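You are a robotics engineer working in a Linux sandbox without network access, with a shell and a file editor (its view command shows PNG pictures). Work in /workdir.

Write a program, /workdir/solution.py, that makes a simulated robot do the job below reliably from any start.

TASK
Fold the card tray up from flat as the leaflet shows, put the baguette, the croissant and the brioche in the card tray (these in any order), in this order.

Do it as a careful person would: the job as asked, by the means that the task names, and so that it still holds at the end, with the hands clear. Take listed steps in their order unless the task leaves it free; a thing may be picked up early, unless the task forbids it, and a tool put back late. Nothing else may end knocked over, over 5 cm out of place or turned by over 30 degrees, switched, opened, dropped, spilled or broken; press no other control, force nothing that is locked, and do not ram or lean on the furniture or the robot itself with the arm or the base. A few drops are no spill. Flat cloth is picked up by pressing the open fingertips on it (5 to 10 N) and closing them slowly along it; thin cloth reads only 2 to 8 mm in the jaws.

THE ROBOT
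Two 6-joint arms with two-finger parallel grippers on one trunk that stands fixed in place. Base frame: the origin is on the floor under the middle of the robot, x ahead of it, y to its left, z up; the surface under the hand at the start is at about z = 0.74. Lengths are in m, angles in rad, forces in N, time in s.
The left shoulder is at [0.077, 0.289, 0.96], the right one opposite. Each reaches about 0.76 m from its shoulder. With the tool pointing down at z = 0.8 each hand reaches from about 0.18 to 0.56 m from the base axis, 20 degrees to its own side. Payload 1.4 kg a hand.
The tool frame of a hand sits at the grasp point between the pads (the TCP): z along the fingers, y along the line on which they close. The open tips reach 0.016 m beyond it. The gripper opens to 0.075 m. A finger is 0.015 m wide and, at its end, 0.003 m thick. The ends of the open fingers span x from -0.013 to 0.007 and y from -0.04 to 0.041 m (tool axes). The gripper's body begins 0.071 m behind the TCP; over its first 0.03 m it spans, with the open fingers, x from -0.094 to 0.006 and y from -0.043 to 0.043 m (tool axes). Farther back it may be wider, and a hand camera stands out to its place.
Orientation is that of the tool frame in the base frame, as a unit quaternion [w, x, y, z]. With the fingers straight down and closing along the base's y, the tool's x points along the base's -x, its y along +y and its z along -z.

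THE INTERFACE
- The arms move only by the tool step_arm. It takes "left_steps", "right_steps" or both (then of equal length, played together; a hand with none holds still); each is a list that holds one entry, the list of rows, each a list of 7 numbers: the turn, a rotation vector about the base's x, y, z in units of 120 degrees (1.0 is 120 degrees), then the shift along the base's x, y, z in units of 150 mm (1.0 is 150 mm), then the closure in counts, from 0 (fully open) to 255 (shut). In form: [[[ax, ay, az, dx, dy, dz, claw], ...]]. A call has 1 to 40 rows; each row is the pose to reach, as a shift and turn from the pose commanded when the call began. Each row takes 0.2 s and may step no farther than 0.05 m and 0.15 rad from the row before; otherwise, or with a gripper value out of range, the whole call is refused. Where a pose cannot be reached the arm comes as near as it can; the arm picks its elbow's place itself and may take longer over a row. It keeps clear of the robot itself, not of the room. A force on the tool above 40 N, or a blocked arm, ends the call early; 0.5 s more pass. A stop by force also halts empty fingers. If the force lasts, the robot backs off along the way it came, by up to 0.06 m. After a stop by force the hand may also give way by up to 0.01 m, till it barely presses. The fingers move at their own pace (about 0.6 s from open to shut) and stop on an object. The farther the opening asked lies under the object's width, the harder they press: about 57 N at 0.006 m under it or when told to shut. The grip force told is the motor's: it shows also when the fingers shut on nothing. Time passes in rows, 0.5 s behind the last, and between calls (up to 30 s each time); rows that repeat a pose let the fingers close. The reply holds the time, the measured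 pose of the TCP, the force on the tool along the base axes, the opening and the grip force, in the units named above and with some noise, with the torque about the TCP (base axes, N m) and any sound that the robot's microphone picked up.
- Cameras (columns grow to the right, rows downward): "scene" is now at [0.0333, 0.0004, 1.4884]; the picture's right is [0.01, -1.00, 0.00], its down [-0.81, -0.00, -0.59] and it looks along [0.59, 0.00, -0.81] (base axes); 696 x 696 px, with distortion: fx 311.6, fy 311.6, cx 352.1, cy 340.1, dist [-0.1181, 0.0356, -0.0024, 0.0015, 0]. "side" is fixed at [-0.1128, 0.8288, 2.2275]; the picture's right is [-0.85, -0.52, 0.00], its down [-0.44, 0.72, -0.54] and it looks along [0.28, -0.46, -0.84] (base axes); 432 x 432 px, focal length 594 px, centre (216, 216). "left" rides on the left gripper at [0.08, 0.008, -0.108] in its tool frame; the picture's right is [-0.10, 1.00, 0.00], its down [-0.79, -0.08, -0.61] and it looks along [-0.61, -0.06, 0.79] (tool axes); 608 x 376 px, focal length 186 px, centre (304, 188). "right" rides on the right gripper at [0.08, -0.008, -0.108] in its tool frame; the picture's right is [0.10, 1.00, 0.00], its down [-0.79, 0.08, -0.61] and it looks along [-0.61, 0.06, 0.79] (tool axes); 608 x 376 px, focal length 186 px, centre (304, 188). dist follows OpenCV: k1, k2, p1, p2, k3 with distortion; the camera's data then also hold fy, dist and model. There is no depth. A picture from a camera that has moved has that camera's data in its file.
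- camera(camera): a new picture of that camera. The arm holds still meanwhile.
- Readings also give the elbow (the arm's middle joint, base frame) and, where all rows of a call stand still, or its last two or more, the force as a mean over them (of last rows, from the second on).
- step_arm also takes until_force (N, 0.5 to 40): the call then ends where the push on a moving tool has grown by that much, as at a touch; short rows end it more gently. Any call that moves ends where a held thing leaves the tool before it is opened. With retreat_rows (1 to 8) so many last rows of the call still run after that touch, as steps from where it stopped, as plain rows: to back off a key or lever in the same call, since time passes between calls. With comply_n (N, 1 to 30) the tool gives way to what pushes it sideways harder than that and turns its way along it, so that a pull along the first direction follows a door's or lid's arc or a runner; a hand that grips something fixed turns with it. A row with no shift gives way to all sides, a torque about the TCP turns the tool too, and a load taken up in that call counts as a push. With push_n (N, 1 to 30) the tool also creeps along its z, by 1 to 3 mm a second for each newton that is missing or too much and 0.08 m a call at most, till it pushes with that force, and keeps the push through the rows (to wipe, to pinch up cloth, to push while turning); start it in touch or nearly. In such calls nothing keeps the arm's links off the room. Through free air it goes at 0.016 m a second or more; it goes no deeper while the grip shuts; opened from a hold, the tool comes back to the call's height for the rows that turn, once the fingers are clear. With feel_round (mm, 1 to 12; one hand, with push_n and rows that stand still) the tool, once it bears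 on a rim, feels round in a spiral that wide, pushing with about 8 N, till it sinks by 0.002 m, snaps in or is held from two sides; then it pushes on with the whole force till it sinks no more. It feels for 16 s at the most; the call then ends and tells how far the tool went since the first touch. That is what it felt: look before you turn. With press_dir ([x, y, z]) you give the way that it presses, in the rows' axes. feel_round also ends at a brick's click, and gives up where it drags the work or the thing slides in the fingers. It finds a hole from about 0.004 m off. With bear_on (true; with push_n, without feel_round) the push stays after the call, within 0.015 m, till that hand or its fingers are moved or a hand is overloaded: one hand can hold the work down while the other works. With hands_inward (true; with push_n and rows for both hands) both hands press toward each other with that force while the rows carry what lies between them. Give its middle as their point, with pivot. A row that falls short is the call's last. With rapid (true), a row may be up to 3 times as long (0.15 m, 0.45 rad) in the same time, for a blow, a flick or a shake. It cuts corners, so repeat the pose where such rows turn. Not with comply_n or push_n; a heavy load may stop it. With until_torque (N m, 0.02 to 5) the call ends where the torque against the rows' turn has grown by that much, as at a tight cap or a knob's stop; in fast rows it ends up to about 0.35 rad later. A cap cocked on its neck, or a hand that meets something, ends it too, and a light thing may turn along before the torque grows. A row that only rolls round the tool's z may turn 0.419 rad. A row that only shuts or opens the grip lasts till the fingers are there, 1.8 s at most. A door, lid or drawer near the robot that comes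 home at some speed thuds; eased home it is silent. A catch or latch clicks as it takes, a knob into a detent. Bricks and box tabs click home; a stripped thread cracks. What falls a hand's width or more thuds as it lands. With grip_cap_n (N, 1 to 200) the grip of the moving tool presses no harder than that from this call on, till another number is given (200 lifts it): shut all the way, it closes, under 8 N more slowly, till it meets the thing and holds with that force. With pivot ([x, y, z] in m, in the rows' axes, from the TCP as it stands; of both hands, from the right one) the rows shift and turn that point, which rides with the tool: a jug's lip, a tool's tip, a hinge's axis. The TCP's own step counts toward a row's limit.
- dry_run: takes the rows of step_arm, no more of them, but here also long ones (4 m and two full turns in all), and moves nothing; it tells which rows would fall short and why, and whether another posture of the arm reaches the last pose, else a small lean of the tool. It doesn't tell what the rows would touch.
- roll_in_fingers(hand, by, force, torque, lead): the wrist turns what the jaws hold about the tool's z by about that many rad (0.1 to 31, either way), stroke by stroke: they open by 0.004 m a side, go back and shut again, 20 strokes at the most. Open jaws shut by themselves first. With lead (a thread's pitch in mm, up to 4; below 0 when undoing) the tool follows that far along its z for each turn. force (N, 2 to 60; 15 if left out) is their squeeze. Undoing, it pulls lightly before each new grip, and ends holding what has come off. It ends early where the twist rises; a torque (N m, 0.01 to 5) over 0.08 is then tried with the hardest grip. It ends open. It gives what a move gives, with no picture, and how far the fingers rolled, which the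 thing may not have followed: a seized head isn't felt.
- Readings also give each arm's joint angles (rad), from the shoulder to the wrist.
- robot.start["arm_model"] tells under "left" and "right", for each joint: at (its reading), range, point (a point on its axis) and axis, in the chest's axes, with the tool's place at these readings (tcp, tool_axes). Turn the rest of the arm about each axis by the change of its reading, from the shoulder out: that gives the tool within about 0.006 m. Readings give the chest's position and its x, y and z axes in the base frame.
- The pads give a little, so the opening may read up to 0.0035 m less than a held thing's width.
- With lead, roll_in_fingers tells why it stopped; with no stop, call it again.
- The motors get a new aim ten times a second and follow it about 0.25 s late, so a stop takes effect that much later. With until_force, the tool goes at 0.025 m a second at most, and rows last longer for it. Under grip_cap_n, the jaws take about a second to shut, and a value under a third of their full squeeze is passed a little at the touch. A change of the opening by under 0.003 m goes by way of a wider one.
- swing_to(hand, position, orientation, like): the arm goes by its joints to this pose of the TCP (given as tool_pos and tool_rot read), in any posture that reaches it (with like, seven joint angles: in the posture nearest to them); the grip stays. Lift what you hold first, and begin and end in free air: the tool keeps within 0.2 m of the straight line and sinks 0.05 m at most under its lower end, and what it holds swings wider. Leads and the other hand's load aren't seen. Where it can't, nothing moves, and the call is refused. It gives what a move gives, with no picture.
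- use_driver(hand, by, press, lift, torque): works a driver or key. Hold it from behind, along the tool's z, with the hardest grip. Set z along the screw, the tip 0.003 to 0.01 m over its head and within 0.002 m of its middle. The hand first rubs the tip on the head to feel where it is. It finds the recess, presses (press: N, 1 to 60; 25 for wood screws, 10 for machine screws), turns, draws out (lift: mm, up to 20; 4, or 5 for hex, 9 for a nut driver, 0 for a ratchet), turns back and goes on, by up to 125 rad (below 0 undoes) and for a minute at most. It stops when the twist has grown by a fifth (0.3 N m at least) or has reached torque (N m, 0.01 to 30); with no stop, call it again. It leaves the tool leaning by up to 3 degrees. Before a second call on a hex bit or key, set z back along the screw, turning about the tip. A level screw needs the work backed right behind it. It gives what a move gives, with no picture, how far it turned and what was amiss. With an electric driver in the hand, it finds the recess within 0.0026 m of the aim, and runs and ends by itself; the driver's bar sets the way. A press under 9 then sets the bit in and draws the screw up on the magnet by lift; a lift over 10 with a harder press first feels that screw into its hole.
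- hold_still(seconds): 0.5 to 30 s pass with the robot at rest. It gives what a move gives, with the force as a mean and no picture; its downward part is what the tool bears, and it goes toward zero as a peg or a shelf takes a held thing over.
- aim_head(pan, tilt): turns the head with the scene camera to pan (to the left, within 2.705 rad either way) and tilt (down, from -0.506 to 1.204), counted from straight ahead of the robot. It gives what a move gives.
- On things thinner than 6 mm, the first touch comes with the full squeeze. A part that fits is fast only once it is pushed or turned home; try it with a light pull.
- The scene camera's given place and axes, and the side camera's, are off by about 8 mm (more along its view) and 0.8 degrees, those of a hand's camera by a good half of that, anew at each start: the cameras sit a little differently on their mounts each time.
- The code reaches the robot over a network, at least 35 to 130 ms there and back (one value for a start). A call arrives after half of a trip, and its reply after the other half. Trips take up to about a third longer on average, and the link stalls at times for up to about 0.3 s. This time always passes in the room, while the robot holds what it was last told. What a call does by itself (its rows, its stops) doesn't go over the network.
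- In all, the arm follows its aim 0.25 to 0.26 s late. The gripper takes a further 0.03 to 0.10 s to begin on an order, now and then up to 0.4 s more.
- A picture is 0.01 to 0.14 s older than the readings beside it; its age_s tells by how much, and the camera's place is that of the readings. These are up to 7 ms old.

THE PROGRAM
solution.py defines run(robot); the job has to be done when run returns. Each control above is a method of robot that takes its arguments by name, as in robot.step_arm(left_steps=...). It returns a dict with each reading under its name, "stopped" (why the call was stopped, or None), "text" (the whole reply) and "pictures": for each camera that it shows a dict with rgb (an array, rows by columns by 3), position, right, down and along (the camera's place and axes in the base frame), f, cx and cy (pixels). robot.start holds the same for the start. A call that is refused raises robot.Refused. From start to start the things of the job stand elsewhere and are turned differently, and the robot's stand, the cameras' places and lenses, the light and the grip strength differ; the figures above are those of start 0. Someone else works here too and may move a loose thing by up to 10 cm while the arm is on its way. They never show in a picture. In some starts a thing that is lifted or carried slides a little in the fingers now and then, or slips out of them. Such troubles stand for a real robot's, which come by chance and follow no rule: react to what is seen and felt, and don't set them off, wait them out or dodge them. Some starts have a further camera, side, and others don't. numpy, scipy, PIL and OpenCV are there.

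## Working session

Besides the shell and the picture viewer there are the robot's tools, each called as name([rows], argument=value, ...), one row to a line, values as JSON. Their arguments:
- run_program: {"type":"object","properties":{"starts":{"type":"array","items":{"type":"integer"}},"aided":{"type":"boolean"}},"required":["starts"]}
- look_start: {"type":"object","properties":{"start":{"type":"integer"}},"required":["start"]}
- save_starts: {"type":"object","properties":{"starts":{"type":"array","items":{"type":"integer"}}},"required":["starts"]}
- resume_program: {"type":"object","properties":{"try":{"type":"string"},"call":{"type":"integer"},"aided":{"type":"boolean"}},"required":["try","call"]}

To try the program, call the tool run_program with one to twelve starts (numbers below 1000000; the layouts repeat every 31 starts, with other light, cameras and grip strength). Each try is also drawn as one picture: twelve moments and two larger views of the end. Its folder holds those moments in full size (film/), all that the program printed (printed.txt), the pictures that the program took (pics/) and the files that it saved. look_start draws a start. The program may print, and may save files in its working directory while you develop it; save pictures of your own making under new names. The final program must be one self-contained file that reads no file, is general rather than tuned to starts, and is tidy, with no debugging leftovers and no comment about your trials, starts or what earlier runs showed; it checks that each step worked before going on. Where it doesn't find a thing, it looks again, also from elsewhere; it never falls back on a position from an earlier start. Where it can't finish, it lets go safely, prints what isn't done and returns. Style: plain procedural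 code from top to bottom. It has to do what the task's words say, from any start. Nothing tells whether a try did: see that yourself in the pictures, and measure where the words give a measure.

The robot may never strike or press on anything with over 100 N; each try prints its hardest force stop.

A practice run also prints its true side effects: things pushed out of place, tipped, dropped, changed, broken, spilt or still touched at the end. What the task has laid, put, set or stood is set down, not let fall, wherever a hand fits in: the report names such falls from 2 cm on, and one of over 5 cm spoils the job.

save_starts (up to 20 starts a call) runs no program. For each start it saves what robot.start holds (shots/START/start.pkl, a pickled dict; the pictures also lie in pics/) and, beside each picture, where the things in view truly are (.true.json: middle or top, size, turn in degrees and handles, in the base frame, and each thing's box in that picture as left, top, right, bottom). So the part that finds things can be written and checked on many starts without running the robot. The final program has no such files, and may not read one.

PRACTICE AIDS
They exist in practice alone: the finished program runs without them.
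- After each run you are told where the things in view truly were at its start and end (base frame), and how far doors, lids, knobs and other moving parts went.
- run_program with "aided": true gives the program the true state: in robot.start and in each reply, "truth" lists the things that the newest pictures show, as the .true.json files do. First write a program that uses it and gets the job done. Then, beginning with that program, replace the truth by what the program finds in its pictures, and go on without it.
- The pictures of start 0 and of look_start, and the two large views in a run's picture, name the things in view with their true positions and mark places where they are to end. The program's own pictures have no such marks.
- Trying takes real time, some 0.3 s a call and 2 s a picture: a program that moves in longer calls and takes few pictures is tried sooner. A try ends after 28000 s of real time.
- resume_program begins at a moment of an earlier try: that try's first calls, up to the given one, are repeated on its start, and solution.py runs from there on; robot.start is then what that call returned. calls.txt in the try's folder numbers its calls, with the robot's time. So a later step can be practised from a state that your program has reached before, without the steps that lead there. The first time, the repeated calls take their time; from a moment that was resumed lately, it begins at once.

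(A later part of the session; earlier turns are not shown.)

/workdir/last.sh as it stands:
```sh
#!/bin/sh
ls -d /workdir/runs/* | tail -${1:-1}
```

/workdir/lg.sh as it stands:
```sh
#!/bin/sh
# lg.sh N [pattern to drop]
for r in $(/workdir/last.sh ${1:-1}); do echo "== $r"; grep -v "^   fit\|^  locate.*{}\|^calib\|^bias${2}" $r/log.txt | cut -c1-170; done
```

```bash
cd /workdir; cat src/b_see.py src/b_loc.py
```

```text
# ---------------------------------------------------------------- the tray's shape

# Creases: long walls at v = WALL, ears at u = EAR, end walls at u = END, their tops and inner walls beyond.
WALL, EAR, END, TOP, INNER = 0.0885, 0.1084, 0.1108, 0.1548, 0.1597
HEIGHT, FLAP = 0.0442, 0.0918


def outline(corners, a=1, b=1):
    """Points 4 mm apart round a panel of the flat blank."""
    corners = A(corners) * [a, b]
    sides = [np.linspace(p, q, int(np.linalg.norm(q - p) / 0.004) + 1, endpoint=False)
             for p, q in zip(corners, np.roll(corners, -1, 0))]
    return np.insert(np.vstack(sides), 2, 0.001, axis=1)


def oblong(v0, v1, u0, u1):
    return [(v0, u0), (v1, u0), (v1, u1), (v0, u1)]


def make_panels():
    """Each panel's outline and its creases (name, axis, side, place), from the outermost to the base."""
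    ear = [(0.091, EAR), (0.1311, EAR), (0.1271, 0.168), (0.114, 0.1933), (0.095, 0.1933), (0.091, 0.189)]
    panels = {'base': (outline(oblong(-WALL, WALL, -END, END)), [])}
    for a, b in product((1, -1), repeat=2):
        wall, outer, top = (('wall', a), 0, a, WALL), (('outer', b), 1, b, END), (('top', b), 1, b, TOP)
        panels['slot', a, b] = outline(oblong(0.029, 0.066, 0.1043, 0.1083), a, b), []
        panels['wall', a] = outline(oblong(WALL, WALL + HEIGHT, -EAR, EAR), a), [wall]
        panels['ear', a, b] = outline(ear, a, b), [(('ear', a, b), 1, b, EAR), wall]
        panels['outer', b] = outline(oblong(-0.0895, 0.0895, END, TOP), 1, b), [outer]
        panels['top', b] = outline(oblong(-0.0875, 0.0875, TOP, INNER), 1, b), [top, outer]
        panels['inner', b] = (outline([(-0.087, INNER), (0.087, INNER), (0.0839, 0.2026), (-0.0839, 0.2026)], 1, b),
                              [(('inner', b), 1, b, INNER), top, outer])
    return dict(sorted(panels.items(), key=lambda item: len(item[1][1])))


PANELS = make_panels()


def folded(name, angles):
    points, creases = PANELS[name][0].copy(), PANELS[name][1]
    for crease, axis, side, place in creases:
        (c, s), out, z = polar(angles.get(crease, 0)), side * points[:, axis] - place, points[:, 2]
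        points[:, axis], points[:, 2] = side * (place + c * out - s * z), s * out + c * z
    return points


# ---------------------------------------------------------------- seeing

def camera_pose(c):
    U, _, V = np.linalg.svd(A([c['right'], c['down'], c['along']], float))
    return U @ V, A(c['position'], float)


def project(c, points, pose=None):
    R, t = pose or camera_pose(c)
    X = (A(points) - t) @ R.T
    depth = np.maximum(X[..., 2], 1e-3)
    x, y = np.clip(X[..., 0] / depth, -3, 3), np.clip(X[..., 1] / depth, -3, 3)
    if 'dist' in c:
        k1, k2, p1, p2, k3 = c['dist']
        r2 = x * x + y * y
        g = 1 + r2 * (k1 + r2 * (k2 + r2 * k3))
        x, y = x * g + 2 * p1 * x * y + p2 * (r2 + 2 * x * x), y * g + p1 * (r2 + 2 * y * y) + 2 * p2 * x * y
    return np.stack([c['cx'] + c['f'] * x, c['cy'] + c.get('fy', c['f']) * y], -1)


def sample(image, at, outside=0):
    return map_coordinates(image, [at[..., 1], at[..., 0]], order=1, cval=outside)


def silhouette(c, pose, angles, border=0):
    mask = np.zeros(A(c['rgb'].shape[:2]) + 2 * border, np.uint8)
    for name in PANELS:
        corners = np.int32((project(c, folded(name, angles), pose) + border) * 16)
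        cv2.fillPoly(mask, [corners], int(name[0] != 'slot'), shift=4)
    return mask.astype(np.float32)


def white_of(rgb, mask):
    inside = rgb[mask > 0].astype(np.float32)
    if len(inside) < 200:
        raise Trouble('the tray is not in view')
    return np.median(inside[inside[:, 2] >= np.percentile(inside[:, 2], 70)], 0)


def warmth(tint):
    return (tint[..., 0] - tint[..., 2]) / (tint[..., 0] + tint[..., 2] + 0.05)


def materials(rgb, white):
    """How much each pixel looks like card and like wood, and a level that steps from the one to the other."""
    tint = rgb / white
    wood = np.clip((warmth(tint) - 0.07) / 0.08, 0, 1)
    return (1 - wood) * np.clip((tint[..., 2] - 0.3) / 0.15, 0, 1), wood, tint[..., 2] - 0.45 * tint[..., 0]


def slide(c, pose, angles, evidence, reach):
    """The camera's pose, turned so that the tray's silhouette covers the most card and the least wood."""
    mask = cv2.resize(silhouette(c, pose, angles, reach), None, fx=0.5, fy=0.5, interpolation=cv2.INTER_AREA)
    score = cv2.matchTemplate(mask, cv2.resize(evidence, None, fx=0.5, fy=0.5), cv2.TM_CCORR)
    shift = 2 * A(cv2.minMaxLoc(score)[3]) - reach
    return turn_of(A([shift[1], -shift[0], 0]) / c['f'] * 0.8) @ pose[0], pose[1]


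def edges(c, pose, angles, used, wood, level, reach):
    """For the used points that lie on the silhouette: which they are, where the edge is seen, its normal."""
    mask = silhouette(c, pose, angles)
    shape = [folded(name, angles) for name in PANELS]
    points, ahead = np.vstack(shape), np.vstack([np.roll(part, -1, 0) for part in shape])
    at, way = project(c, points, pose), project(c, ahead, pose) - project(c, points, pose)
    way /= np.linalg.norm(way, axis=1, keepdims=True) + 1e-9
    normal = way[:, ::-1] * [1, -1]
    side = np.round(sample(mask, at - 2 * normal, np.nan) - sample(mask, at + 2 * normal, np.nan))
    index = np.nonzero(used & (abs(side) == 1) & ((points - pose[1]) @ pose[0][2] > 0.03))[0]
    at, way, normal = at[index], way[index], normal[index] * side[index, None]
    steps = np.arange(-reach - 1.5, reach + 1.6, 0.5)
    line = at[:, None] + steps[:, None] * normal[:, None]
    profile = sum(sample(level, line + k * way[:, None], np.nan) for k in (-1, 0, 1)) / 3
    drop = np.nan_to_num(profile[:, :-4] - profile[:, 4:]) * (sample(wood, line + normal[:, None])[:, 4:] > 0.4)
    rows, best = np.arange(len(index)), np.clip(drop.argmax(1), 1, drop.shape[1] - 2)
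    a, b, d = (drop[rows, best + k] for k in (-1, 0, 1))
    offset = steps[best + 2] + 0.25 * np.clip((a - d) / np.minimum(a - 2 * b + d, -1e-6), -2, 2)
    good = b > 0.08
    return index[good], (at + offset[:, None] * normal)[good], normal[good]


def read_crease(c, pose, angles, name, evidence):
    """The angle at which a wall or ear covers card, not wood, and its cut edge follows a thin dark line."""
    blue = c['rgb'][..., 2].astype(np.float32) + 10
    line = cv2.GaussianBlur(1 - blue / cv2.morphologyEx(blue, cv2.MORPH_CLOSE, np.ones((7, 7))), (0, 0), 1)
    v, u, _ = abs(PANELS[name][0].T)
    cut, choices = (v > 0.132, range(0, 112, 3)) if name[0] == 'wall' else ((u > 0.115) & (v > 0.1), range(-60, 125, 4))
    scores = []
    for angle in choices:
        tried = {**angles, name: angle}
        scores.append(sample(line, project(c, folded(name, tried)[cut], pose)).sum()
                      + 0.01 * (silhouette(c, pose, tried) * evidence).sum())
    log('   crease',name,choices[np.argmax(scores)],np.round((A(scores[::2])-max(scores))).astype(int))
    return choices[np.argmax(scores)]


def fit_tray(c, pose, pivot, spread, reach, unknown=()):
    """The camera's pose in the tray frame, or None; it may turn about the pivot and shift by about spread.

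    The creases named as unknown are read anew, the other folded ones are refined.
    """
    angles = dict(S.angle)
    card, wood, level = materials(c['rgb'], white_of(c['rgb'], silhouette(c, pose, angles)))
    loose = [name for name in angles if name in unknown or name[0] in ('wall', 'ear') and 3 < abs(angles[name]) != 90]
    steady = np.concatenate([np.full(len(points), all(crease[0] not in unknown for crease in creases))
                             & ((abs(abs(points[:, 0]) - WALL) > 1e-6) | (not unknown))
                             for points, creases in PANELS.values()])

    def guess(x):
        Q = turn_of(x[:3])
        return (pose[0] @ Q.T, pivot + Q @ (pose[1] - pivot) + x[3:6]), {
            **angles, **{name: angles[name] + change for name, change in zip(loose, x[6:])}}

    def misses(x):
        view, bent = guess(x)
        points = np.vstack([folded(name, bent) for name in PANELS])[index]
        return np.sum((project(c, points, view) - seen) * normal, 1)

    def cost(x):
        miss = misses(x) / softness
        return np.r_[np.sign(miss) * np.sqrt(np.log1p(miss ** 2)), x / scale]

    scale = np.r_[spread, [5] * len(loose)]
    x, view = np.zeros(len(scale)), slide(c, pose, angles, np.float32(0.4 * card - wood), reach)
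    for width, softness in ((10, 5), (10, 1.7), (7, 1.2), (4, 0.7), (2.5, 0.5)):
        if width == 4:
            for name in unknown:
                angles[name] = read_crease(c, view, angles, name, card - wood)
        index, seen, normal = edges(c, view, guess(x)[1], steady | (width <= 4), wood, level, width)
        x = least_squares(cost, x, x_scale=scale, max_nfev=12).x
        view = guess(x)[0]
    mask = cv2.erode(silhouette(c, *guess(x)), np.ones((5, 5)))
    log('   fit',(abs(misses(x)) < 1).sum(),len(index),round(float((mask * wood).sum() / (mask * card).sum()),3),np.degrees(x[:3]).round(1),(x[3:6]*1000).round(1),x[6:].round())
    S.dbg=guess(x),seen
    if (abs(misses(x)) < 1).sum() < (120 if 'dist' in c else 40) or (mask * wood).sum() > 0.06 * (mask * card).sum():
        return None
    S.angle.update({name: guess(x)[1][name] for name in unknown})
    return view


def apex(rgb, guess):
    """The pixel at the end of a dark finger that points up in the picture."""
    x, y = int(guess[0]) - 25, int(guess[1]) - 25
    patch = cv2.resize(rgb[y:y + 55, x:x + 50].max(2).astype(np.float32), None, fx=6, fy=6, interpolation=cv2.INTER_CUBIC)
    dark = patch < (np.percentile(patch[-40:], 10) + np.percentile(patch[:90], 50)) / 2
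    labels = cv2.connectedComponents(dark.astype(np.uint8))[1]
    rows, columns = np.nonzero(labels == np.bincount(labels[-3], dark[-3]).argmax())
    return A([x, y]) + (A([columns[rows < rows.min() + 9].mean(), rows.min()]) + 0.5) / 6 - 0.5


def calibrate(hand):
    """Finds where the camera sits on the hand from the open fingertips in its pictures."""
    (p, R), shots = S.goal[hand], []
    for offset in (0.014, -0.014, 0):
        go(hand, [target(p + [0, offset, 0], R, 0)], least=3)
        shots.append(picture(hand))
    c, brightest = shots[-1], np.max([shot['rgb'] for shot in shots], 0)
    (p, R), (axes, place) = measured(hand), camera_pose(c)
    axes, place = axes @ R, R.T @ (place - p)
    tips = A([[0.006, side * (opening(hand) / 2 + 0.002), 0.016] for side in (-1, 1)])
    seen = A([apex(brightest, guess) for guess in project(c, tips, (axes, place))])
    shift = least_squares(lambda x: (project(c, tips, (axes, place + x)) - seen).ravel(), np.zeros(3), x_scale=0.001).x
    log('calib', hand, shift)
    S.eye[hand] = axes, place + shift * (np.linalg.norm(shift) < 0.012)
    return c


def locate(hand, unknown=()):
    """Finds the tray, as this hand must reckon it, with the hand's camera."""
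    c = picture(hand) if hand in S.eye else calibrate(hand)
    dump('locate', hand, c)
    (p, R), (axes, place), (origin, T) = measured(hand), S.eye[hand], S.frame[hand]
    axes, place = axes @ R.T, p + R @ place
    view = fit_tray(c, (axes @ T, T.T @ (place - origin)), T.T @ (p - origin), [0.04] * 3 + [0.01] * 3, 40, unknown)
    if view is None:
        raise Trouble('the tray is not where it was')
    T = axes.T @ view[0]
    S.frame[hand] = place - T @ view[1], T
    log('  locate', hand, S.frame[hand][0], np.degrees(vector_of(T)).round(1), {n: round(S.angle[n]) for n in unknown})


# ---------------------------------------------------------------- the table from the head camera

TABLE, CELL, CORNER, CELLS = 0.74, 0.0025, A([1.0, 0.8]), (360, 600)
BOARD = A(oblong(-0.12, 0.12, -0.105, 0.105))


def spot(cell):
    return CORNER - A(cell) * CELL


def top_view(c, z):
    """The picture laid on the level z: rows run toward the robot, columns to its right."""
    places = spot(np.moveaxis(np.indices(CELLS), 0, -1))
    pixels = project(c, np.insert(places, 2, z, axis=2)).astype(np.float32)
    return cv2.remap(c['rgb'], pixels[..., 0], pixels[..., 1], cv2.INTER_LINEAR).astype(np.float32)


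def turned(polygon, yaw):
    return polygon @ rz(yaw)[:2, :2].T


def disk(radius):
    return cv2.getStructuringElement(cv2.MORPH_ELLIPSE, (2 * radius + 1, 2 * radius + 1))


def footprint():
    """The tray's outline from above, as far as it is folded now."""
    return cv2.convexHull(np.float32(np.vstack([folded(name, S.angle)[:, :2] for name in PANELS])))[:, 0]


def search(value, polygon, yaws, rim):
    """Score, place and turn at which the value just inside the polygon most exceeds that just outside."""
    half, best = int(np.linalg.norm(polygon, axis=1).max() / CELL) + rim + 2, (-np.inf,)
    for yaw in yaws:
        inside = np.zeros((2 * half + 1, 2 * half + 1), np.uint8)
        cv2.fillPoly(inside, [np.int32((half - turned(polygon, yaw)[:, ::-1] / CELL) * 16)], 1, shift=4)
        inner, outer = inside - cv2.erode(inside, disk(rim)), cv2.dilate(inside, disk(rim)) - inside
        score = cv2.filter2D(value, -1, inner / inner.sum() - outer / outer.sum(), borderType=cv2.BORDER_REPLICATE)
        if score.max() > best[0]:
            best = float(score.max()), spot(np.unravel_index(score.argmax(), CELLS)), yaw
    return best


def find_shape(value, polygon):
    yaw = search(value, polygon, range(-90, 90, 6), 5)[2]
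    return search(value, polygon, range(yaw - 5, yaw + 6), 3)


def park(hand):
    p, R = S.goal[hand]
    place = A([0.2, SIDE[hand] * 0.5, 0.92])
    if np.linalg.norm(p - place) > 0.01:
        travel(hand, [target([*p[:2], max(p[2], 0.88)], R), target(place, rz(SIDE[hand] * 30) @ DOWN)])


def survey():
    """Finds the tray, the table's front edge and the bread board, with both hands out of the way."""
    for hand in SIDE:
        park(hand)
    for pan, tilt in ((0, 0), (0.25, 0.1), (-0.25, -0.1), (0, 0.2)):
        if pan or tilt or S.head_turned:
            keep(S.robot.aim_head(pan=pan, tilt=0.94 + tilt))
            S.head_turned = bool(pan or tilt)
        c = picture('scene')
        dump('scene', None, c)
        c['position'] = A(c['position']) + S.bias
        top, (axes, place) = top_view(c, TABLE), camera_pose(c)
        pale = np.clip(np.log((top[..., 2] + 8) / (np.median(top[100:280, 150:450, 2]) + 8)), 0, 0.7)
        _, origin, yaw = find_shape(pale, footprint())
        origin, T = np.r_[origin, TABLE], rz(yaw)
        view = fit_tray(c, (axes @ T, T.T @ (place - origin)), np.zeros(3), [0.002, 0.002, 0.1, 0.03, 0.03, 0.008], 16)
        if view is not None:
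            break
    else:
        raise Trouble('the tray is not to be seen')
    T = axes.T @ view[0]
    origin = place - T @ view[1]
    c['position'] += UP * (TABLE + 0.001 - origin[2])
    S.tray = np.r_[origin[:2], TABLE + 0.001], rz(yaw_of(T))
    S.frame = {hand: S.tray for hand in SIDE}
    S.white = white_of(c['rgb'], silhouette(c, view, S.angle))
    wood = np.clip(warmth(top_view(c, TABLE) / S.white), 0, 0.3)[:, 170:470]
    S.edge = spot([np.sort(wood[220:-4] - wood[224:], 1)[:, 120:280].mean(1).argmax() + 221.5, 0])[0]
    top = top_view(c, TABLE + 0.012)
    red = np.log(top[..., 0] + 5)
    dark = np.clip(np.median(red[warmth(top / S.white) > 0.3]) - red, 0.1, 0.6)
    S.board = find_shape(np.float32(dark * (1 + (warmth(top / S.white) > 0.03))), BOARD)[1:]
    log('survey', S.tray[0], round(yaw_of(T), 1), 'edge', round(S.edge, 3), 'board', S.board); ang()
    return c
```

```bash
cd /workdir; cat src/c_fold.py src/m_a.py src/dbg.py
```

```text
# ---------------------------------------------------------------- holding and shifting the tray

def brushes(hand, p, R):
    """Whether the gripper's body would touch the table or a panel that stands up."""
    origin, T = S.frame[hand]
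    v, u, z = ((p + HULL @ R.T - origin) @ T).T
    hit = z < 0.012
    for k in (1, -1):
        if ('wall', k) in S.standing:
            hit |= (abs(k * v - 0.092) < 0.02) & (abs(u) < 0.2) & (z < 0.055)
        if ('ears', k) in S.standing:
            hit |= (abs(k * u - 0.108) < 0.018) & (abs(v) < 0.1) & (z < 0.055)
    return hit.any()


def holds(hand, places, push):
    """Options for pressing the tray down at one of the places (cost, place)."""
    options = []
    for (cost, place), lean, pitch in product(places, (15, 25, 35, 45, 53), (0, 15, 30)):
        place, R = A([*place, 0.001]), pointing(hand, lean, pitch)
        p, axes, _, force = on_tray(hand, place, R, push=push)
        joints = inverse(hand, p, axes)[0]
        share = min(1, STRAIN / np.linalg.norm(forward(hand, joints + wind_up(hand, joints, force))[0] - p))
        options.append((cost + abs(lean - 30) / 100 + pitch / 60 + 3 * (1 - share), (place, R, share * A(push)),
                        [target(p, axes, push=share * force), on_tray(hand, place + 0.055 * UP, R)]))
    return options


def hold(hand, place, R, push):
    travel(hand, [on_tray(hand, place + [-0.02, SIDE[hand] * 0.04, 0.11], R, 255)])
    go(hand, [on_tray(hand, place + [-0.005, SIDE[hand] * 0.005, 0.06], R)])
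    locate(hand)
    go(hand, [on_tray(hand, place + 0.008 * UP, R, 255)])
    go(hand, [on_tray(hand, place, R, push=-2 * UP)], least=3)
    go(hand, [on_tray(hand, place, R, push=push[2] * UP)])
    go(hand, [target(measured(hand)[0], S.goal[hand][1], None, S.frame[hand][1] @ push)], gain=0)
    log('hold', where(hand), S.last[hand + '_wrist_force'])


def lift_off(hands):
    """Takes the push off the tips where they stand, then raises them."""
    for hand in hands:
        S.goal[hand] = measured(hand)[0], S.goal[hand][1]
    play({h: [target(*S.goal[h], push=-3 * UP), target(S.goal[h][0] + 0.012 * UP, S.goal[h][1])] for h in hands}, least=3)
    play({h: [target(S.goal[h][0] + 0.05 * UP, S.goal[h][1])] for h in hands})


def aside(hand):
    (p, R), origin, side = S.goal[hand], S.frame[hand][0], SIDE[hand]
    y = side * max(side * origin[1] + 0.22, 0.06)
    if side * (p[1] - y) < -0.01:
        travel(hand, [target([*p[:2], max(p[2], 0.87)], R), target([min(origin[0], 0.36), y, 0.88], R)])
    elif p[2] < 0.86:
        travel(hand, [target([*p[:2], 0.88], R)])


def drag(way, turn):
    """Slides the tray over the table under the fingertips."""
    def options(hand, places):
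        (origin, T), found = S.frame[hand], []
        for (cost, place), lean, pitch in product(places, (15, 30, 45), (10, 25, 40)):
            place, R = A([*place, 0.001]), pointing(hand, lean, pitch)
            tips = origin + T @ place + 0.08 * UP, origin + T @ place, origin + way + rz(turn) @ T @ place + 0.06 * UP
            found.append((cost + (lean + pitch) / 60, (place, T.T @ R), [target(tip - R @ TIP, R) for tip in tips]))
        return found

    def places(side):
        across = (0.14, 0.18) if S.angle['outer', side] < 3 else (0.06,)
        return [(-v * 5 + u, (v, side * u)) for u in across for v in (0, -0.05)]

    try:
        grips = dict(zip(('right', 'left'), plan('left', options('right', places(-1)), options('left', places(1)))))
    except Trouble:
        alone = [option for option in options('left', [(0, (0, 0))]) if shapes('left', option[2]) is not None]
        if not alone:
            raise
        grips, turn = {'left': min(alone, key=lambda option: option[0])[1]}, 0
        aside('right')
    for hand, (place, R) in grips.items():
        aside(hand)
    for hand, (place, R) in grips.items():
        travel(hand, [on_tray(hand, place + 0.11 * UP, R, 255), on_tray(hand, place + 0.08 * UP, R)])
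        locate(hand)
    play({hand: [on_tray(hand, place + 0.008 * UP, R, 255)] for hand, (place, R) in grips.items()})
    play({hand: [on_tray(hand, place, R, push=-6 * UP)] for hand, (place, R) in grips.items()}, ramp=1)
    paths, tips = {hand: [] for hand in grips}, {hand: tip_on_tray(hand) for hand in grips}
    for hand in grips:
        origin, T = S.frame[hand]
        for t in np.linspace(0, 1, 4 + int(np.linalg.norm(way) / 0.008 + abs(turn) / 3)):
            S.frame[hand] = origin + t * way, rz(t * turn) @ T
            move = way + (rz(turn * (t + 0.5)) - rz(turn * (t - 0.5))) @ T @ tips[hand]
            pull = S.frame[hand][1].T @ move * 4.5 / max(np.linalg.norm(move), 0.004)
            paths[hand].append(on_tray(hand, tips[hand], T.T @ rz(-t * turn) @ T @ grips[hand][1], push=pull - 6 * UP))
    play(paths, ramp=1.5)
    lift_off(grips)
    survey()


def room_to_board(middle, yaw):
    """The gap between the bread board and the tray, were that to lie so."""
    board = np.float32(S.board[0] + turned(BOARD, S.board[1]))
    tray = np.float32(middle + turned(footprint(), yaw))
    return min(-cv2.pointPolygonTest(one, corner.tolist(), True) for one, other in ((board, tray), (tray, board)) for corner in other)


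def shift(x, slack, room):
    """Lays the tray square at this distance, as near to the middle as leaves room to the board."""
    for _ in range(4):
        middle, yaw = S.tray[0][:2], yaw_of(S.tray[1])
        passing = min(0.008, room_to_board(middle, yaw))
        goal = next((goal for y in np.arange(0.11 + 1.5 * max(0.36 - x, 0), 0.5, 0.005) for goal in [A([x, y])] if room_to_board(goal, 0) > room
                     and all(room_to_board(middle + t * (goal - middle), (1 - t) * yaw) >= passing for t in (0.25, 0.5, 0.75))),
                    A([x, middle[1]]))
        log('shift', goal, goal - middle, -yaw); ang()
        if abs(x - middle[0]) < slack and -0.008 < middle[1] - goal[1] < 0.02 and abs(yaw) < 3:
            return
        drag(np.r_[goal - middle, 0], -yaw)


def first_look():
    """Sets the head camera right by what the left hand sees from close by."""
    travel('left', [on_tray('left', A([0, 0, z]), S.tray[1].T @ pointing('left', 15, 10), 0) for z in (0.13, 0.07)])
    locate('left')
    S.bias = (S.frame['left'][0] - S.tray[0]) * [1, 1, 0]
    S.frame['right'] = S.tray = S.tray[0] + S.bias, S.tray[1]
    S.edge, S.board = S.edge + S.bias[0], (S.board[0] + S.bias[:2], S.board[1])
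    log('bias', S.bias, S.edge)


# ---------------------------------------------------------------- folding

def stroke(hand, axis, side, crease, sideways, R):
    """Helpers for working at a crease, in terms of the way out from it and the height."""
    out = np.eye(3)[axis] * side
    base = out * crease + np.eye(3)[1 - axis] * sideways
    inward = -np.sign(out @ R[:, 1])

    def aim(d, z, push_out=0, push_up=0, width=0, axes=R):
        return on_tray(hand, base + d * out + z * UP, axes, claw_for(width), push_out * out + push_up * UP,
                       TIP + [0, inward * (width / 2 + 0.0025), 0])

    def tip():
        place = tip_on_tray(hand, TIP + [0, inward * (max(opening(hand), 0) / 2 + 0.0025), 0]) - base
        return A([place @ out, place[2]])

    def correct(d, z):
        origin, T = S.frame[hand]
        S.frame[hand] = origin + T @ (d * out + z * UP), T

    def st(tag): F=felt(hand); log('  ',tag,np.round(tip()*1000,1),A([F@out,F[2]]).round(1),round(opening(hand)*1000,1),angs())
    S.st=st
    return aim, tip, correct


def feel_table(hand, aim, tip, correct, d):
    go(hand, [aim(d, 0.006), aim(d, -0.001, 0, -4)], least=3, ramp=0.8)
    S.st('down')
    correct(0, tip()[1] + 0.001)


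def meet_edge(hand, aim, tip, correct, edge, press):
    """Brings the tip sideways against a panel's edge at (d, z); whether it met the edge there."""
    d, z = edge
    go(hand, [aim(d + 0.016, z + 0.006)], least=3)
    go(hand, [aim(d + 0.011, z + 0.002, 0, -press / 2), aim(d + 0.005, z, -press / 2, -press), aim(d, z, -3, -press)], ramp=0.6, least=2)
    go(hand, [aim(d, z, -6.5, -min(press, 1))], ramp=1.2)
    S.st('push')
    return -0.008 < tip()[0] - d < 0.008


def raise_wall(a, aim, tip, correct):
    """Pushes a long wall's edge toward its crease, so that friction holds it, and carries it up past upright."""
    def edge(angle, push_out, push_up):
        return aim(*(HEIGHT * polar(angle) - [0, below]), push_out, push_up)

    def carry(angle, extra):
        push = np.interp(angle, [25, 35, 55], [11.5, 10.5, 8])
        return edge(angle, -push, extra + max((7.5 - push * polar(angle)[1]) / polar(angle)[0], -1))

    def lift():
        go('left', [edge(start + angle, *push) for angle, *push in rise if start + angle < 40])
        extra, last = 0, 0
        for _ in range(9):
            S.st('up')
            d, z = tip() + [0, below]
            angle = bearing(d, z)
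            if np.hypot(d, z) < HEIGHT - 0.012 or angle > 100 and last < 35:
                return False
            if angle > 60:
                return True
            extra, last = extra + (angle < last + 5), angle
            go('left', [carry(angle + 6, extra), carry(angle + 12, extra)])

    start = S.angle['wall', a] if S.angle['wall', a] > 12 else 0
    below = 0.001 if a > 0 and not start else 0.009
    rise = (1, -7.5, 0), (3, -9, 2), (7, -10.5, 3.5), (13, -11.5, 4.5), (20, -11.5, 4.5), (27, -11.5, 4.5)
    where_edge = HEIGHT * polar(start) - [0, below - 0.001]
    if below < 0.005:
        feel_table('left', aim, tip, correct, HEIGHT + 0.012)
        if meet_edge('left', aim, tip, correct, where_edge, 1):
            go('left', [edge(*step) for step in rise + ((30, -11.5, 4.5), (20, -8, 2), (10, -3, 0))] + [aim(HEIGHT + 0.012, 0.008)], ramp=6)
            S.st('ratchet')
    for attempt in range(4):
        if meet_edge('left', aim, tip, correct, where_edge, 1 + attempt * (below < 0.005)):
            correct(0.7 * (tip()[0] - where_edge[0] - 0.2 * below), 0)
            if lift():
                break
        go('left', [aim(tip()[0], 0.06), aim(HEIGHT + 0.016, 0.06)])
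    else:
        raise Trouble('a long wall does not come up')
    go('left', [edge(75, -6.5, 0), edge(88, -6, -1)])
    for k in range(3):
        S.st('stand')
        if tip()[0] < -0.011:
            break
        go('left', [aim(-0.006 * (k + 1), 0.042 - below - 0.002 * k, -6, -1)])
    d, z = tip()
    S.goal['left'] = measured('left')[0], S.goal['left'][1]
    go('left', [aim(d + 0.008, z, -2.5, 0), aim(0.03, 0.05), aim(0.03, 0.065), aim(0.05, 0.06)])
    S.angle['wall', a] = 55


def crease_wall(a, aim, tip):
    """Presses a leaning long wall far over and holds it there, so that it springs back to upright."""
    def face(angle, push, radius):
        return aim(*(radius * polar(angle) + 0.001 * polar(angle - 90)), *(push * polar(angle + 90)))

    go('left', [aim(0.05, 0.025)])
    go('left', [aim(0.033, 0.025), aim(0.022, 0.028, -1.5), aim(0.01, 0.033, -3), aim(0, 0.035, -4.3)], ramp=1.5)
    push, radius, last = 4.5, 0.034, 0
    for _ in range(14):
        S.st(round(push))
        angle = bearing(*tip())
        radius = np.clip(radius + 0.7 * (0.034 - np.hypot(*tip())), 0.024, 0.05)
        push, last = push + 2.5 * (angle < last + 6), angle
        if push > 15 or angle > 150:
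            break
        go('left', [face(min(angle + 14, 148), push, radius)], ramp=1.5, least=2)
    keep(S.robot.hold_still(seconds=6))
    S.st('held')
    go('left', [face(*step, 0.032) for step in ((140, 4), (130, 2.5), (115, 1.5), (90, 0))] + [aim(0.018, 0.03), aim(0.018, 0.08)])
    S.angle['wall', a] = 85


def fold_wall(a):
    S.standing.add(('wall', a))
    work = []
    for lean, pitch, u in product((10, 20, 25), (0, 10), (0.09, 0.07, 0.05, 0.03, 0.01)):
        R = pointing('left', lean, pitch, 90)
        aim = stroke('left', 0, a, WALL, u, R)[0]
        work.append((u * 10 + abs(lean - 20) / 100 + pitch / 20, (u, R), [aim(*step) for step in (
            (0.055, 0.05), (0.06, 0), (0.04, 0.01, -11, 4), (0, 0.033, -7, 0), (-0.023, 0.023, -5, -5), (-0.025, 0.015, -6, -9))]))
    places = [(-u * 10 + v * 5, (-a * v, u)) for u in (0.01, -0.01, -0.03, -0.05) for v in (0.015, 0.035)]
    grip, (u, R) = plan('left', holds('right', places, (a * 5, 0, -19)), work)
    aside('left')
    hold('right', *grip)
    aim, tip, correct = stroke('left', 0, a, WALL, u, R)
    travel('left', [on_tray('left', A([a * 0.09, 0.18, 0.09]), R, 255)])
    locate('left')
    travel('left', [aim(0.05, 0.075)])
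    if S.angle['wall', a] < 45:
        raise_wall(a, aim, tip, correct)
    crease_wall(a, aim, tip)
    aside('left')
    lift_off(['right'])
    locate('right', [('wall', a)] + [('ear', a, b) for b in (1, -1)]); ang()


def fold_ears(hand):
    """Sweeps the two ears at one end far round, so that they spring back to lie along the end."""
    b = SIDE[hand]

    def round_ear(a, angle, z=0.022):
        c, s = polar(angle)
        return A([a * (WALL + 0.003 - 0.052 * s), b * (EAR + 0.052 * c), z])

    sides = [a for a in (1, -1) if S.angle['ear', a, b] < 70]
    starts = {a: min(S.angle['ear', a, b] - 40, 10) for a in sides}
    works = [[(lean / 30 + pitch / 40 + yaw / 60, R, [on_tray(hand, round_ear(a, angle, z), R) for angle, z in (
        (starts[a], 0.08), (starts[a], 0.022), (0, 0.022), (90, 0.08), (150, 0.022))])
              for lean, pitch, yaw in product((0, 10, 20), (0, 10, 20), (0, 40, 80)) for R in [pointing(hand, lean, pitch, yaw)]]
             for a in sides]
    grip, *axes = plan(hand, holds(OTHER[hand], [(abs(u - 0.03) * 8, (0, -b * u)) for u in (0, 0.03, 0.06)], (0, 0, -9)), *works)
    aside(hand)
    hold(OTHER[hand], *grip)
    for a, R in zip(sides, axes):
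        travel(hand, [on_tray(hand, A([a * 0.04, b * 0.17, 0.09]), R, 255)])
        locate(hand)
        go(hand, [on_tray(hand, round_ear(a, starts[a], z), R) for z in (0.08, 0.022)])
        go(hand, [on_tray(hand, round_ear(a, angle), R, push=np.interp(angle, [-20, 0, 90], [0, -1, -0.5]) * np.r_[polar(angle) * [a, b], 0])
                  for angle in np.linspace(starts[a], 153, 14)])
        log('   ear', where(hand), angs())
        go(hand, [on_tray(hand, round_ear(a, angle), R) for angle in (135, 110, 85, 60)] + [on_tray(hand, round_ear(a, 60, 0.08), R)])
        S.angle['ear', a, b] = 85
    S.standing.add(('ears', b))
    aside(hand)
    lift_off([OTHER[hand]])
    locate(OTHER[hand], [('ear', a, b) for a in sides]); ang()


def fold_end(hand):
    b = SIDE[hand]
    work = []
    for pitch, v in product((0, 10, 20, 30), (0.005,)):
        aim = stroke(hand, 1, b, END, v, pointing(hand, 0, pitch))[0]
        work.append((pitch / 40, pitch, [aim(0.11, 0.05), aim(0, 0.078, -7.5, 0, 0, pointing(hand, 10, pitch)),
                     aim(-0.033, 0.05, 0, -5, 0.055, pointing(hand, 15, pitch)), aim(-0.009, 0.013, 0, 0, 0.005)]))
    grip, pitch = plan(hand, holds(OTHER[hand], [(abs(u - 0.02) * 8, (0, -b * u)) for u in (0, 0.02, 0.04, 0.06)], (0, b * 3, -17)), work)
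    aim, tip, correct = stroke(hand, 1, b, END, 0.005, pointing(hand, 0, pitch))
    aside(hand)
    hold(OTHER[hand], *grip)
    travel(hand, [aim(0.1, 0.11), aim(0.1, 0.05)])
    locate(hand)
    feel_table(hand, aim, tip, correct, FLAP + 0.012)
    for press in (2, 3, 4):
        if meet_edge(hand, aim, tip, correct, (FLAP, 0), press):
            break
        go(hand, [aim(tip()[0], 0.03), aim(FLAP + 0.016, 0.03)])
    else:
        raise Trouble('an end does not come up')
    st = S.st
    def edge(a,fn,fz,e=0.001): return aim(*(FLAP*polar(a)-[0,e]),fn,fz)
    go(hand,[edge(*x) for x in((1,-6.5,0),(4,-7,1),(10,-7,2),(18,-7,1.5))]); st('18')
    go(hand,[edge(*x) for x in((27,-6,1),(37,-5,0),(50,-4,-0.5,0.004))]); st('50')
    go(hand,[edge(*x) for x in((63,-3,-1,0.008),(75,-2.5,-1,0.012))]); st('75')
    go(hand,[edge(88,-2,-1,0.014)]); st('88'); dump('flap',hand,picture(hand))
    def over(a,f,w,lean,r=0.033,x=-0.001): t=polar(a+90); return aim(*([x,0.044]+r*polar(a)+0.001*polar(a-90)),*(f*t),w,pointing(hand,lean,pitch))
    for x in ((95,3,0,5),(105,7,0,8),(125,6,0,10),(145,5,0.03,13),(170,4,0.055,15)): go(hand,[over(*x)],least=3); st(x[0])
    dump('flap',hand,picture(hand)); picture('scene')
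    for x in ((185,6,0.05,15),(200,7,0.045,13)): go(hand,[over(*x)],least=3); st(x[0])
    dump('flap',hand,picture(hand))
    for d,z,w,lean in ((-0.033,0.027,0.033,10),(-0.028,0.021,0.027,7),(-0.02,0.016,0.018,4),(-0.013,0.014,0.011,1)):
        go(hand,[aim(d,z,0,-4 if w>0.02 else -2,w,pointing(hand,lean,pitch))],least=3); st(w)
    q=aim(-0.0085,0.013,0,0,0.007); go(hand,[(q[0],q[1],255,q[3])],least=4); st('shut'); dump('flap',hand,picture(hand))
    go(hand,[(q[0],q[1],claw_for(0.025),q[3])],least=3); st('open')
    go(hand,[target(q[0]+0.07*UP,q[1])]); st('up'); aside(hand); lift_off([OTHER[hand]]); dump('locate',OTHER[hand],picture(OTHER[hand]))
    S.angle.update({(name, b): 90 for name in ('outer', 'top', 'inner')}); ang()


def begin(robot):
    S.robot, S.standing, S.bias, S.head_turned = robot, set(), np.zeros(3), False
    S.aim, S.goal, S.push, S.wound, S.claw, S.eye = {}, {}, {}, {}, {}, {}
    S.angle = {crease[0]: 0 for _, creases in PANELS.values() for crease in creases}
    keep(robot.start)
    for hand in SIDE:
        settle(hand, *measured(hand))
        S.claw[hand] = claw_for(opening(hand))


def run(robot):
    try: main(robot)
    except Trouble as e: print('TROUBLE',e); log('TROUBLE',e)
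    finally: flush()
def main(robot):
    begin(robot)
    for hand in SIDE: swing(hand, A([0.2, SIDE[hand] * 0.5, 0.92]), rz(SIDE[hand] * 30) @ DOWN)
    survey(); first_look()
    shift(max(S.edge+0.113,0.325),0.006,0.015)
    fold_wall(-1); survey(); shift(np.clip(0.40,S.edge+0.05,S.edge+0.15),0.02,0.035); fold_wall(1); fold_ears('left'); fold_ears('right'); survey(); fold_end('right'); fold_end('left'); survey()
import pickle
np.set_printoptions(precision=4,suppress=True,linewidth=200)
TRUTH={}; DUMP=[]
LOG=[]
def log(*a):
    if not str(a[0]).startswith('   crease'): LOG.append(' '.join(map(str,a)))
CALLS=[0]
def note(r):
    CALLS[0]+=1
    for t in r.get('truth',[]): TRUTH[t['name']]=t
    std=('t:','left_','right_','chest','head pan','stops so far','left joints allow','right joints allow')
    x=[l[:160] for l in r.get('text','').split('\n') if l and not l.startswith(std)]
    if x and 'left_tool_pos' in r and not r.get('pictures'): log('  NOTE',*x)
def now(n): return TRUTH.get('card tray '+n,{}).get('now',np.nan)
SH={'front wall':'F','back wall':'B','right front ear':'RFe','right back ear':'RBe','left front ear':'LFe','left back ear':'LBe','right outer wall':'Ro','right wall top':'Rt','right inner wall':'Ri','left outer wall':'Lo','left wall top':'Lt','left inner wall':'Li'}
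def ang(tag=''):
    T=TRUTH; t=T.get('card tray')
    if t: log('    #%d'%(CALLS[0]-1),tag,'tray',t['centre'],t['yaw'],'tilt',t['tilt'],' '.join(f"{v}={T['card tray '+k]['now']:.0f}" for k,v in SH.items() if 'card tray '+k in T and abs(T['card tray '+k]['now'])>0.5))
def angs():
    T=TRUTH; t=T.get('card tray')
    return t and ' '.join(f"{v}={T['card tray '+k]['now']:.0f}" for k,v in SH.items() if 'card tray '+k in T and abs(T['card tray '+k]['now']-S.__dict__.setdefault('said',{}).get(k,0))>1.2 and not S.said.update({k:T['card tray '+k]['now']}))
def true_angles(T):
    g=lambda n:T.get('card tray '+n,{}).get('now',0); r={}
    for a,an in((1,'back'),(-1,'front')):
        r['wall',a]=g(an+' wall')
        for b,bn in((1,'left'),(-1,'right')):
            r['ear',a,b]=g(f'{bn} {an} ear'); r['outer',b]=g(bn+' outer wall'); r['top',b]=g(bn+' wall top'); r['inner',b]=g(bn+' inner wall')
    return r
def trayframe():
    t=TRUTH['card tray']; return A(t['centre']),rz((t['yaw']+180)%180-90)
def where(h,at=TIP): return np.round(tip_on_tray(h,at)*1000,1)
def dump(tag,h,c):
    DUMP.append(dict(tag=tag,hand=h,pic=c,meas={a:measured(a) for a in SIDE},eye=dict(S.eye),frame=dict(getattr(S,'frame',{})),truth=dict(TRUTH),angles=dict(S.angle)))
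def flush(): pickle.dump(DUMP,open('dump.pkl','wb')); open('log.txt','w').write('\n'.join(LOG)+'\n')
```

```bash
cd /workdir; ./lg.sh 3; ls runs | tail -20; cat mk.sh; ls dev
```

```text
== /workdir/runs/045_start1
survey [0.4026 0.102  0.741 ] 5.2 edge 0.236 board (array([ 0.52 , -0.345]), -60)
    #3  tray [0.413, 0.098, 0.741] -84.0 tilt 0 
shift [0.3591 0.1114] [-0.0534  0.0129] -5.222580103031563
    #10  tray [0.413, 0.098, 0.741] -84.0 tilt 0 
plan -1.11 [ 0.    -0.14   0.001] [ 14. -11.  -4.] [array([0.   , 0.14 , 0.001])]
survey [0.3633 0.1099 0.741 ] 1.1 edge 0.246 board (array([ 0.53, -0.35]), -60)
    #28  tray [0.364, 0.108, 0.741] -88.0 tilt 0 
shift [0.3591 0.1114] [-0.0042  0.0015] -1.0837813862607975
    #28  tray [0.364, 0.108, 0.741] -88.0 tilt 0 
plan -1.07 [ 0.015 -0.05   0.001] [45.  0.  0.] [0.03]
hold [  9.1 -51.9   1.1] [6.7, -2.1, 18.0]
   push [42.6 -7.3] [-5.2 -0.8] 0.0 
   up [35.1 14.5] [-10.5   2.2] 0.0 F=28
   up [27.6 26. ] [-7.8  1.4] 0.0 F=46
   up [15.1 35.5] [-7.4 -4.9] 0.0 F=67
   stand [-9.2 39.3] [-3.4 -1.7] 0.0 F=101
   stand [-15.9  36. ] [-3.3 -0.2] 0.0 F=113
   4 [-7.5 36.9] [-1.5  3.6] 0.0 F=99
   4 [-18.2  32.4] [-3.8 -2.9] 0.0 F=118
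   4 [-18.7  21.3] [-3.1 -1.5] 0.0 F=132
   4 [-19.2  18.9] [-2.8 -2.4] 0.0 F=137
   7 [-19.4  18.6] [-4.2 -3.5] 0.0 F=139 RFe=-2 LFe=-2
   10 [-20.9  19.4] [-5.4 -4.7] 0.0 F=140 RFe=-5 LFe=-5
   12 [-22.2  19.9] [-6.7 -5.8] 0.0 F=142 RFe=-9 LFe=-9
   14 [-24.   19.9] [-7.8 -7.2] 0.0 F=146 RFe=-15 LFe=-15
   held [-24.6  19.3] [-7.7 -6.9] 0.0 F=147 RFe=-24 LFe=-24
  locate right [0.3698 0.1112 0.7353] [-2.2  2.5 -1.8] {('wall', -1): 86, ('ear', -1, 1): -34, ('ear', -1, -1): 92}
    #62  tray [0.367, 0.11, 0.741] -90.0 tilt 0 F=87 RFe=-10 LFe=-10
survey [0.3655 0.1117 0.741 ] -1.1 edge 0.249 board (array([ 0.5275, -0.35  ]), -60)
    #65  tray [0.367, 0.11, 0.741] -90.0 tilt 0 F=87 RFe=-10 LFe=-10
shift [0.3988 0.11  ] [ 0.0332 -0.0017] 1.0961556379256632
    #65  tray [0.367, 0.11, 0.741] -90.0 tilt 0 F=87 RFe=-10 LFe=-10
plan -1.11 [ 0.    -0.14   0.001] [ 15. -10.   2.] [array([0.   , 0.14 , 0.001])]
survey [0.429  0.1085 0.741 ] -1.4 edge 0.249 board (array([ 0.5275, -0.35  ]), -60)
    #77  tray [0.414, 0.108, 0.741] -90.0 tilt 0 F=87 RFe=-10 LFe=-10
shift [0.3988 0.11  ] [-0.0302  0.0015] 1.4179890996433457
    #77  tray [0.414, 0.108, 0.741] -90.0 tilt 0 F=87 RFe=-10 LFe=-10
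plan -1.11 [ 0.    -0.14   0.001] [ 15. -10.   3.] [array([0.   , 0.14 , 0.001])]
survey [0.4003 0.1106 0.741 ] -0.1 edge 0.249 board (array([ 0.5275, -0.35  ]), -60)
    #89  tray [0.387, 0.109, 0.741] -89.0 tilt 0 F=87 RFe=-10 LFe=-10
shift [0.3988 0.11  ] [-0.0015 -0.0006] 0.14762246086050385
    #89  tray [0.387, 0.109, 0.741] -89.0 tilt 0 F=87 RFe=-10 LFe=-10
plan -0.97 [-0.035 -0.03   0.001] [45.  0.  0.] [0.03]
hold [-33.6 -32.7   1.5] [-2.9, -1.6, 17.6]
   down [51.8  5.9] [ 1.2 -6.8] 0.0 F=87 RFe=-10 LFe=-10
   push [42.6 -1.3] [-5.9  1.2] 0.0 
   ratchet [51.7 13.3] [ 0.4 -1.3] 0.0 
   push [42.  -1.2] [-5.8  1.1] 0.0 
   up [36.6 19.5] [-11.5   3.9] 0.0 B=30
   up [32.6 25.4] [-9.9  1.7] 0.0 B=38
   up [25.7 31.6] [-7.3  0.9] 0.0 B=51
   up [13.  38.3] [-6.   0.7] 0.0 B=70
   stand [-15.1  36.5] [-2.6 -0.8] 0.0 B=110
   4 [-6.6 24.8] [-3.4  2.1] 0.0 B=102
   4 [-22.9  26.9] [-3.1 -0.3] 0.0 B=127
   4 [-24.4  25. ] [-2.9 -2.2] 0.0 B=129
   7 [-22.5  20.7] [-5.3 -6. ] 0.0 
   10 [-22.4  20.9] [-7.  -3.6] 0.0 
   12 [-22.7  20.8] [-9.2 -4. ] 0.0 
   14 [-25.   19.3] [-10.8  -4.9] 0.0 
   held [-25.1  19.2] [-11.   -4.4] 0.0 
  locate right [0.3903 0.1088 0.7349] [-2.1  2.4 -1.2] {('wall', 1): 54, ('ear', 1, 1): 5, ('ear', 1, -1): 2}
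    #127  tray [0.387, 0.11, 0.741] -89.0 tilt 0 F=87 B=76 RFe=-10 LFe=-10
plan -0.05 [ 0.    -0.03   0.001] [25.  0.  0.] [array([0., 0., 0.]), array([0., 0., 0.])]
hold [  0.1 -33.8   0.4] [0.5, 0.1, 10.2]
   ear [70.9 59.8 26.3] B=72 LBe=170
   ear [-98.8 115.6  31.9] F=94 LFe=15 LBe=87
  locate right [0.3974 0.1014 0.74  ] [-2.6  0.6 -5.9] {('ear', 1, 1): 109, ('ear', -1, 1): 111}
    #148  tray [0.403, 0.102, 0.741] -94.0 tilt 0 F=87 B=73 RFe=-9 LFe=1 LBe=86 Ro=1
plan -0.55 [0.    0.03  0.001] [-25.   0.   0.] [array([  0., -20.,   0.])]
hold [-0.2 31.7  1.6] [0.3, -0.3, 9.4]
   ear [ 71.8 -58.9  26.7] F=87 B=74 RBe=159 LFe=1
  locate left [0.4016 0.1005 0.7419] [-0.3  1.7 -2.9] {('ear', 1, -1): 97}
    #165  tray [0.402, 0.102, 0.741] -94.0 tilt 0 F=87 B=74 RFe=-9 RBe=81 LFe=1 LBe=86 Ro=1
survey [0.4161 0.1019 0.741 ] -5.4 edge 0.249 board (array([ 0.5275, -0.35  ]), -60)
    #168  tray [0.402, 0.102, 0.741] -94.0 tilt 0 F=87 B=74 RFe=-9 RBe=81 LFe=1 LBe=86 Ro=1
plan -0.44 [0.    0.04  0.001] [-25.   0.   0.] [0]
hold [-1.7 41.9  0.9] [-1.1, 3.4, 15.5]
   down [108.2  -1.3] [-0.2 -5.7] 0.0 RBe=81
   push [87.2  0.8] [-4.4 -1.1] 0.0 
   18 [82.5 29.7] [-5.8  3.1] 0.0 Ro=9 Rt=11 Ri=10
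   50 [53.3 68.4] [-2.6  0. ] 0.0 Ro=29 Rt=31 Ri=14
   75 [17.7 80.5] [-1.2 -1.5] 0.0 F=85 RFe=-11 Ro=46 Rt=51 Ri=13
   88 [ 0.3 81.8] [-1.  -1.5] 0.0 F=83 Ro=58 Rt=55
   95 [-7.5 75. ] [-2.   1.4] 0.0 RBe=86 Ro=71 Ri=10
   105 [-28.   74.2] [-1.9  1.5] 0.0 F=79 RBe=101 Ro=90 Rt=47 Ri=8
   125 [-34.1  71.7] [-2.6 -3.4] 0.0 B=76 RBe=105 Ro=94
   145 [-45.6  64.8] [1.2 0.1] 29.9 RBe=113 Rt=58 Ri=10
   170 [-25.8  46.5] [-0.3 -0.5] 55.1 RBe=81 Ro=49 Rt=29 Ri=1
   185 [-21.5  20.1] [-0.5 -1.8] 50.0 
   200 [-10.9  11.6] [ 0.4 -2.4] 45.1 Ro=44
   0.033 [-18.1  17.1] [-1.2 -3.2] 33.2 RBe=79 Ro=55
   0.027 [-12.3  15.9] [-1.8 -4.2] 27.4 B=75 RBe=81 Ro=58 Rt=27 Ri=-0
   0.018 [-6.6 16.9] [-1.3 -3.5] 18.9 Ro=64 Rt=24 Ri=-2
   0.011 [-3.  19.3] [-1.2 -4.8] 11.1 RBe=84 Ro=72 Rt=18
   shut [-6.  21.6] [-0.1 -3. ] 3.6 B=74 RFe=-12 RBe=89 Ro=88 Rt=9
   open [-14.8  18.4] [-1.3 -3.3] 24.7 RBe=84 Ro=71 Rt=25 Ri=-0
   up [-9.8 76.9] [0.1 3.9] 24.7 Ro=69 Rt=26
    #208  tray [0.402, 0.101, 0.741] -94.0 tilt 0 F=79 B=74 RFe=-10 RBe=83 LFe=1 LBe=86 Ro=49 Rt=28 Ri=1
plan -0.21 [ 0.    -0.04   0.001] [25.  0.  0.] [0]
hold [ -2.7 -42.    3.6] [2.6, -4.3, 18.4]
   down [103.   -3.7] [ 0.5 -4.3] 0.0 RFe=-10 RBe=81 Ro=49 Rt=28 Ri=1
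   push [90.8 -0.6] [-5.7 -0.9] 0.0 
   18 [82.3 29.3] [-5.5  2.6] 0.0 Lo=2 Lt=21 Li=15
   50 [42.8 63.1] [0.  3.2] 0.0 Lo=0 Lt=7 Li=-1
   75 [12.3 69.9] [0.2 1.5] 0.0 
   88 [-4.5 74.4] [-0.1  0.5] 0.0 
   95 [-14.9  73.9] [-0.1  2.8] 0.0 
   105 [-32.9  75.9] [-0.5  1.1] 0.0 
   125 [-37.9  69.8] [-1.1 -2.4] 0.0 
   145 [-35.7  57.2] [-0.2 -0.5] 29.9 
   170 [-33.3  42.1] [-0.  -0.2] 55.1 
   185 [-32.6  29.5] [-0.2 -1.8] 50.0 
   200 [-16.4  15.5] [-0.3 -1.6] 45.1 
   0.033 [-29.5  19.2] [-0.4 -1.8] 33.0 
   0.027 [-24.9  15.4] [-0.2 -1.5] 27.0 
   0.018 [-18.   13.3] [-0.2 -1.5] 18.0 
   0.011 [-11.  12.] [-0.2 -1.3] 11.1 
   shut [-4.3 12.3] [0.  0.2] 0.3 LBe=90
   open [-18.6  13.4] [-0.2  1.3] 25.3 LBe=86
   up [-16.7  81.5] [0.  2.5] 25.3 
    #249  tray [0.402, 0.102, 0.741] -94.0 tilt 0 F=79 B=73 RFe=-10 RBe=81 LFe=1 LBe=86 Ro=49 Rt=28 Ri=1 Lt=7 Li=-1
survey [0.43   0.1931 0.741 ] -5.1 edge 0.259 board (array([ 0.5325, -0.3525]), 30)
    #252  tray [0.402, 0.102, 0.741] -94.0 tilt 0 F=79 B=73 RFe=-10 RBe=81 LFe=1 LBe=86 Ro=49 Rt=28 Ri=1 Lt=7 Li=-1
== /workdir/runs/045_start20
survey [0.3891 0.1325 0.741 ] 7.5 edge 0.201 board (array([ 0.49  , -0.2875]), -8)
    #3  tray [0.389, 0.123, 0.741] -83.0 tilt 0 
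shift [0.325  0.1625] [-0.0645  0.0394] -7.510206959559266
    #10  tray [0.389, 0.123, 0.741] -83.0 tilt 0 
plan -1.11 [ 0.    -0.14   0.001] [ 14. -11.  -6.] [array([0.   , 0.14 , 0.001])]
survey [0.3279 0.1579 0.741 ] 0.6 edge 0.204 board (array([ 0.49  , -0.2975]), -8)
    #28  tray [0.329, 0.159, 0.741] -90.0 tilt 0 
shift [0.325  0.1625] [-0.0029  0.0046] -0.5915242205151602
    #28  tray [0.329, 0.159, 0.741] -90.0 tilt 0 
plan -1.18 [ 0.015 -0.03   0.001] [25.  0.  0.] [0.07]
hold [  9.8 -33.7  -0.7] [5.5, -1.5, 20.6]
  NOTE left hand out of reach, approached as far as the arm can: row 1 (row 1: the arm would meet the robot's body; short by 0.012 m and 0.017 rad)
TROUBLE a pose is out of reach
== /workdir/runs/045_start8
survey [0.5001 0.1001 0.741 ] 2.2 edge 0.296 board (array([ 0.5525, -0.32  ]), -14)
    #3  tray [0.503, 0.098, 0.741] -88.0 tilt 0 
shift [0.4143 0.11  ] [-0.0908  0.0137] -2.1704790153726004
    #10  tray [0.503, 0.098, 0.741] -88.0 tilt 0 
plan -1.11 [ 0.    -0.14   0.001] [ 15. -10.  -1.] [array([0.   , 0.14 , 0.001])]
survey [0.4162 0.1072 0.741 ] 0.7 edge 0.301 board (array([ 0.5575, -0.3225]), -14)
    #28  tray [0.414, 0.109, 0.741] -89.0 tilt 0 
shift [0.4143 0.11  ] [-0.0019  0.0028] -0.6636516585152349
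    #28  tray [0.414, 0.109, 0.741] -89.0 tilt 0 
plan -1.18 [ 0.015 -0.03   0.001] [25.  0.  0.] [0.07]
hold [  9.  -32.8  -1.5] [6.2, -0.6, 18.8]
   push [38.5 -6.6] [-4.8 -2. ] 0.0 
  NOTE stopped in row 6 (left hand): the arm was blocked (hand on something outside); the commanded pose is now the measured one
TROUBLE stopped in row 6 (left hand): the arm was blocked (hand on something outside); the commanded pose is now the measured one
031_start20
032_start20
033_start20
034_start20
035_start20
036_start1
036_start20
037_start1
038_start1
039_start1
040_start1
041_start1
042_start1
043_start1
044_start1
044_start20
044_start8
045_start1
045_start20
045_start8
#!/bin/sh
cd /workdir; cat "$@" > solution.py; python3 -m py_compile solution.py
akin.py
balls.npy
cal1.py
cal2.py
col.py
col2.py
e1.py
e10.py
e11.py
e12.py
e13.py
e14.py
e15.py
e16.py
e17.py
e18.py
e2.py
e3.py
e4.py
e5.py
e6.py
e7.py
e8.py
e9.py
fake.py
feas.py
feas2.py
fitc.py
fitk.py
fitk2.py
fits.pkl
kin.py
l2.py
lay.pkl
lay.py
lib0.py
lib1.py
m1.py
m2.py
m3.py
m4.py
m5.py
mont.py
ov.py
probe.pkl
sur.py
t1.py
t2.py
t3.py
v1.py
v2.py
v3.py
vis0.py
vis1.py
vis2.py
```

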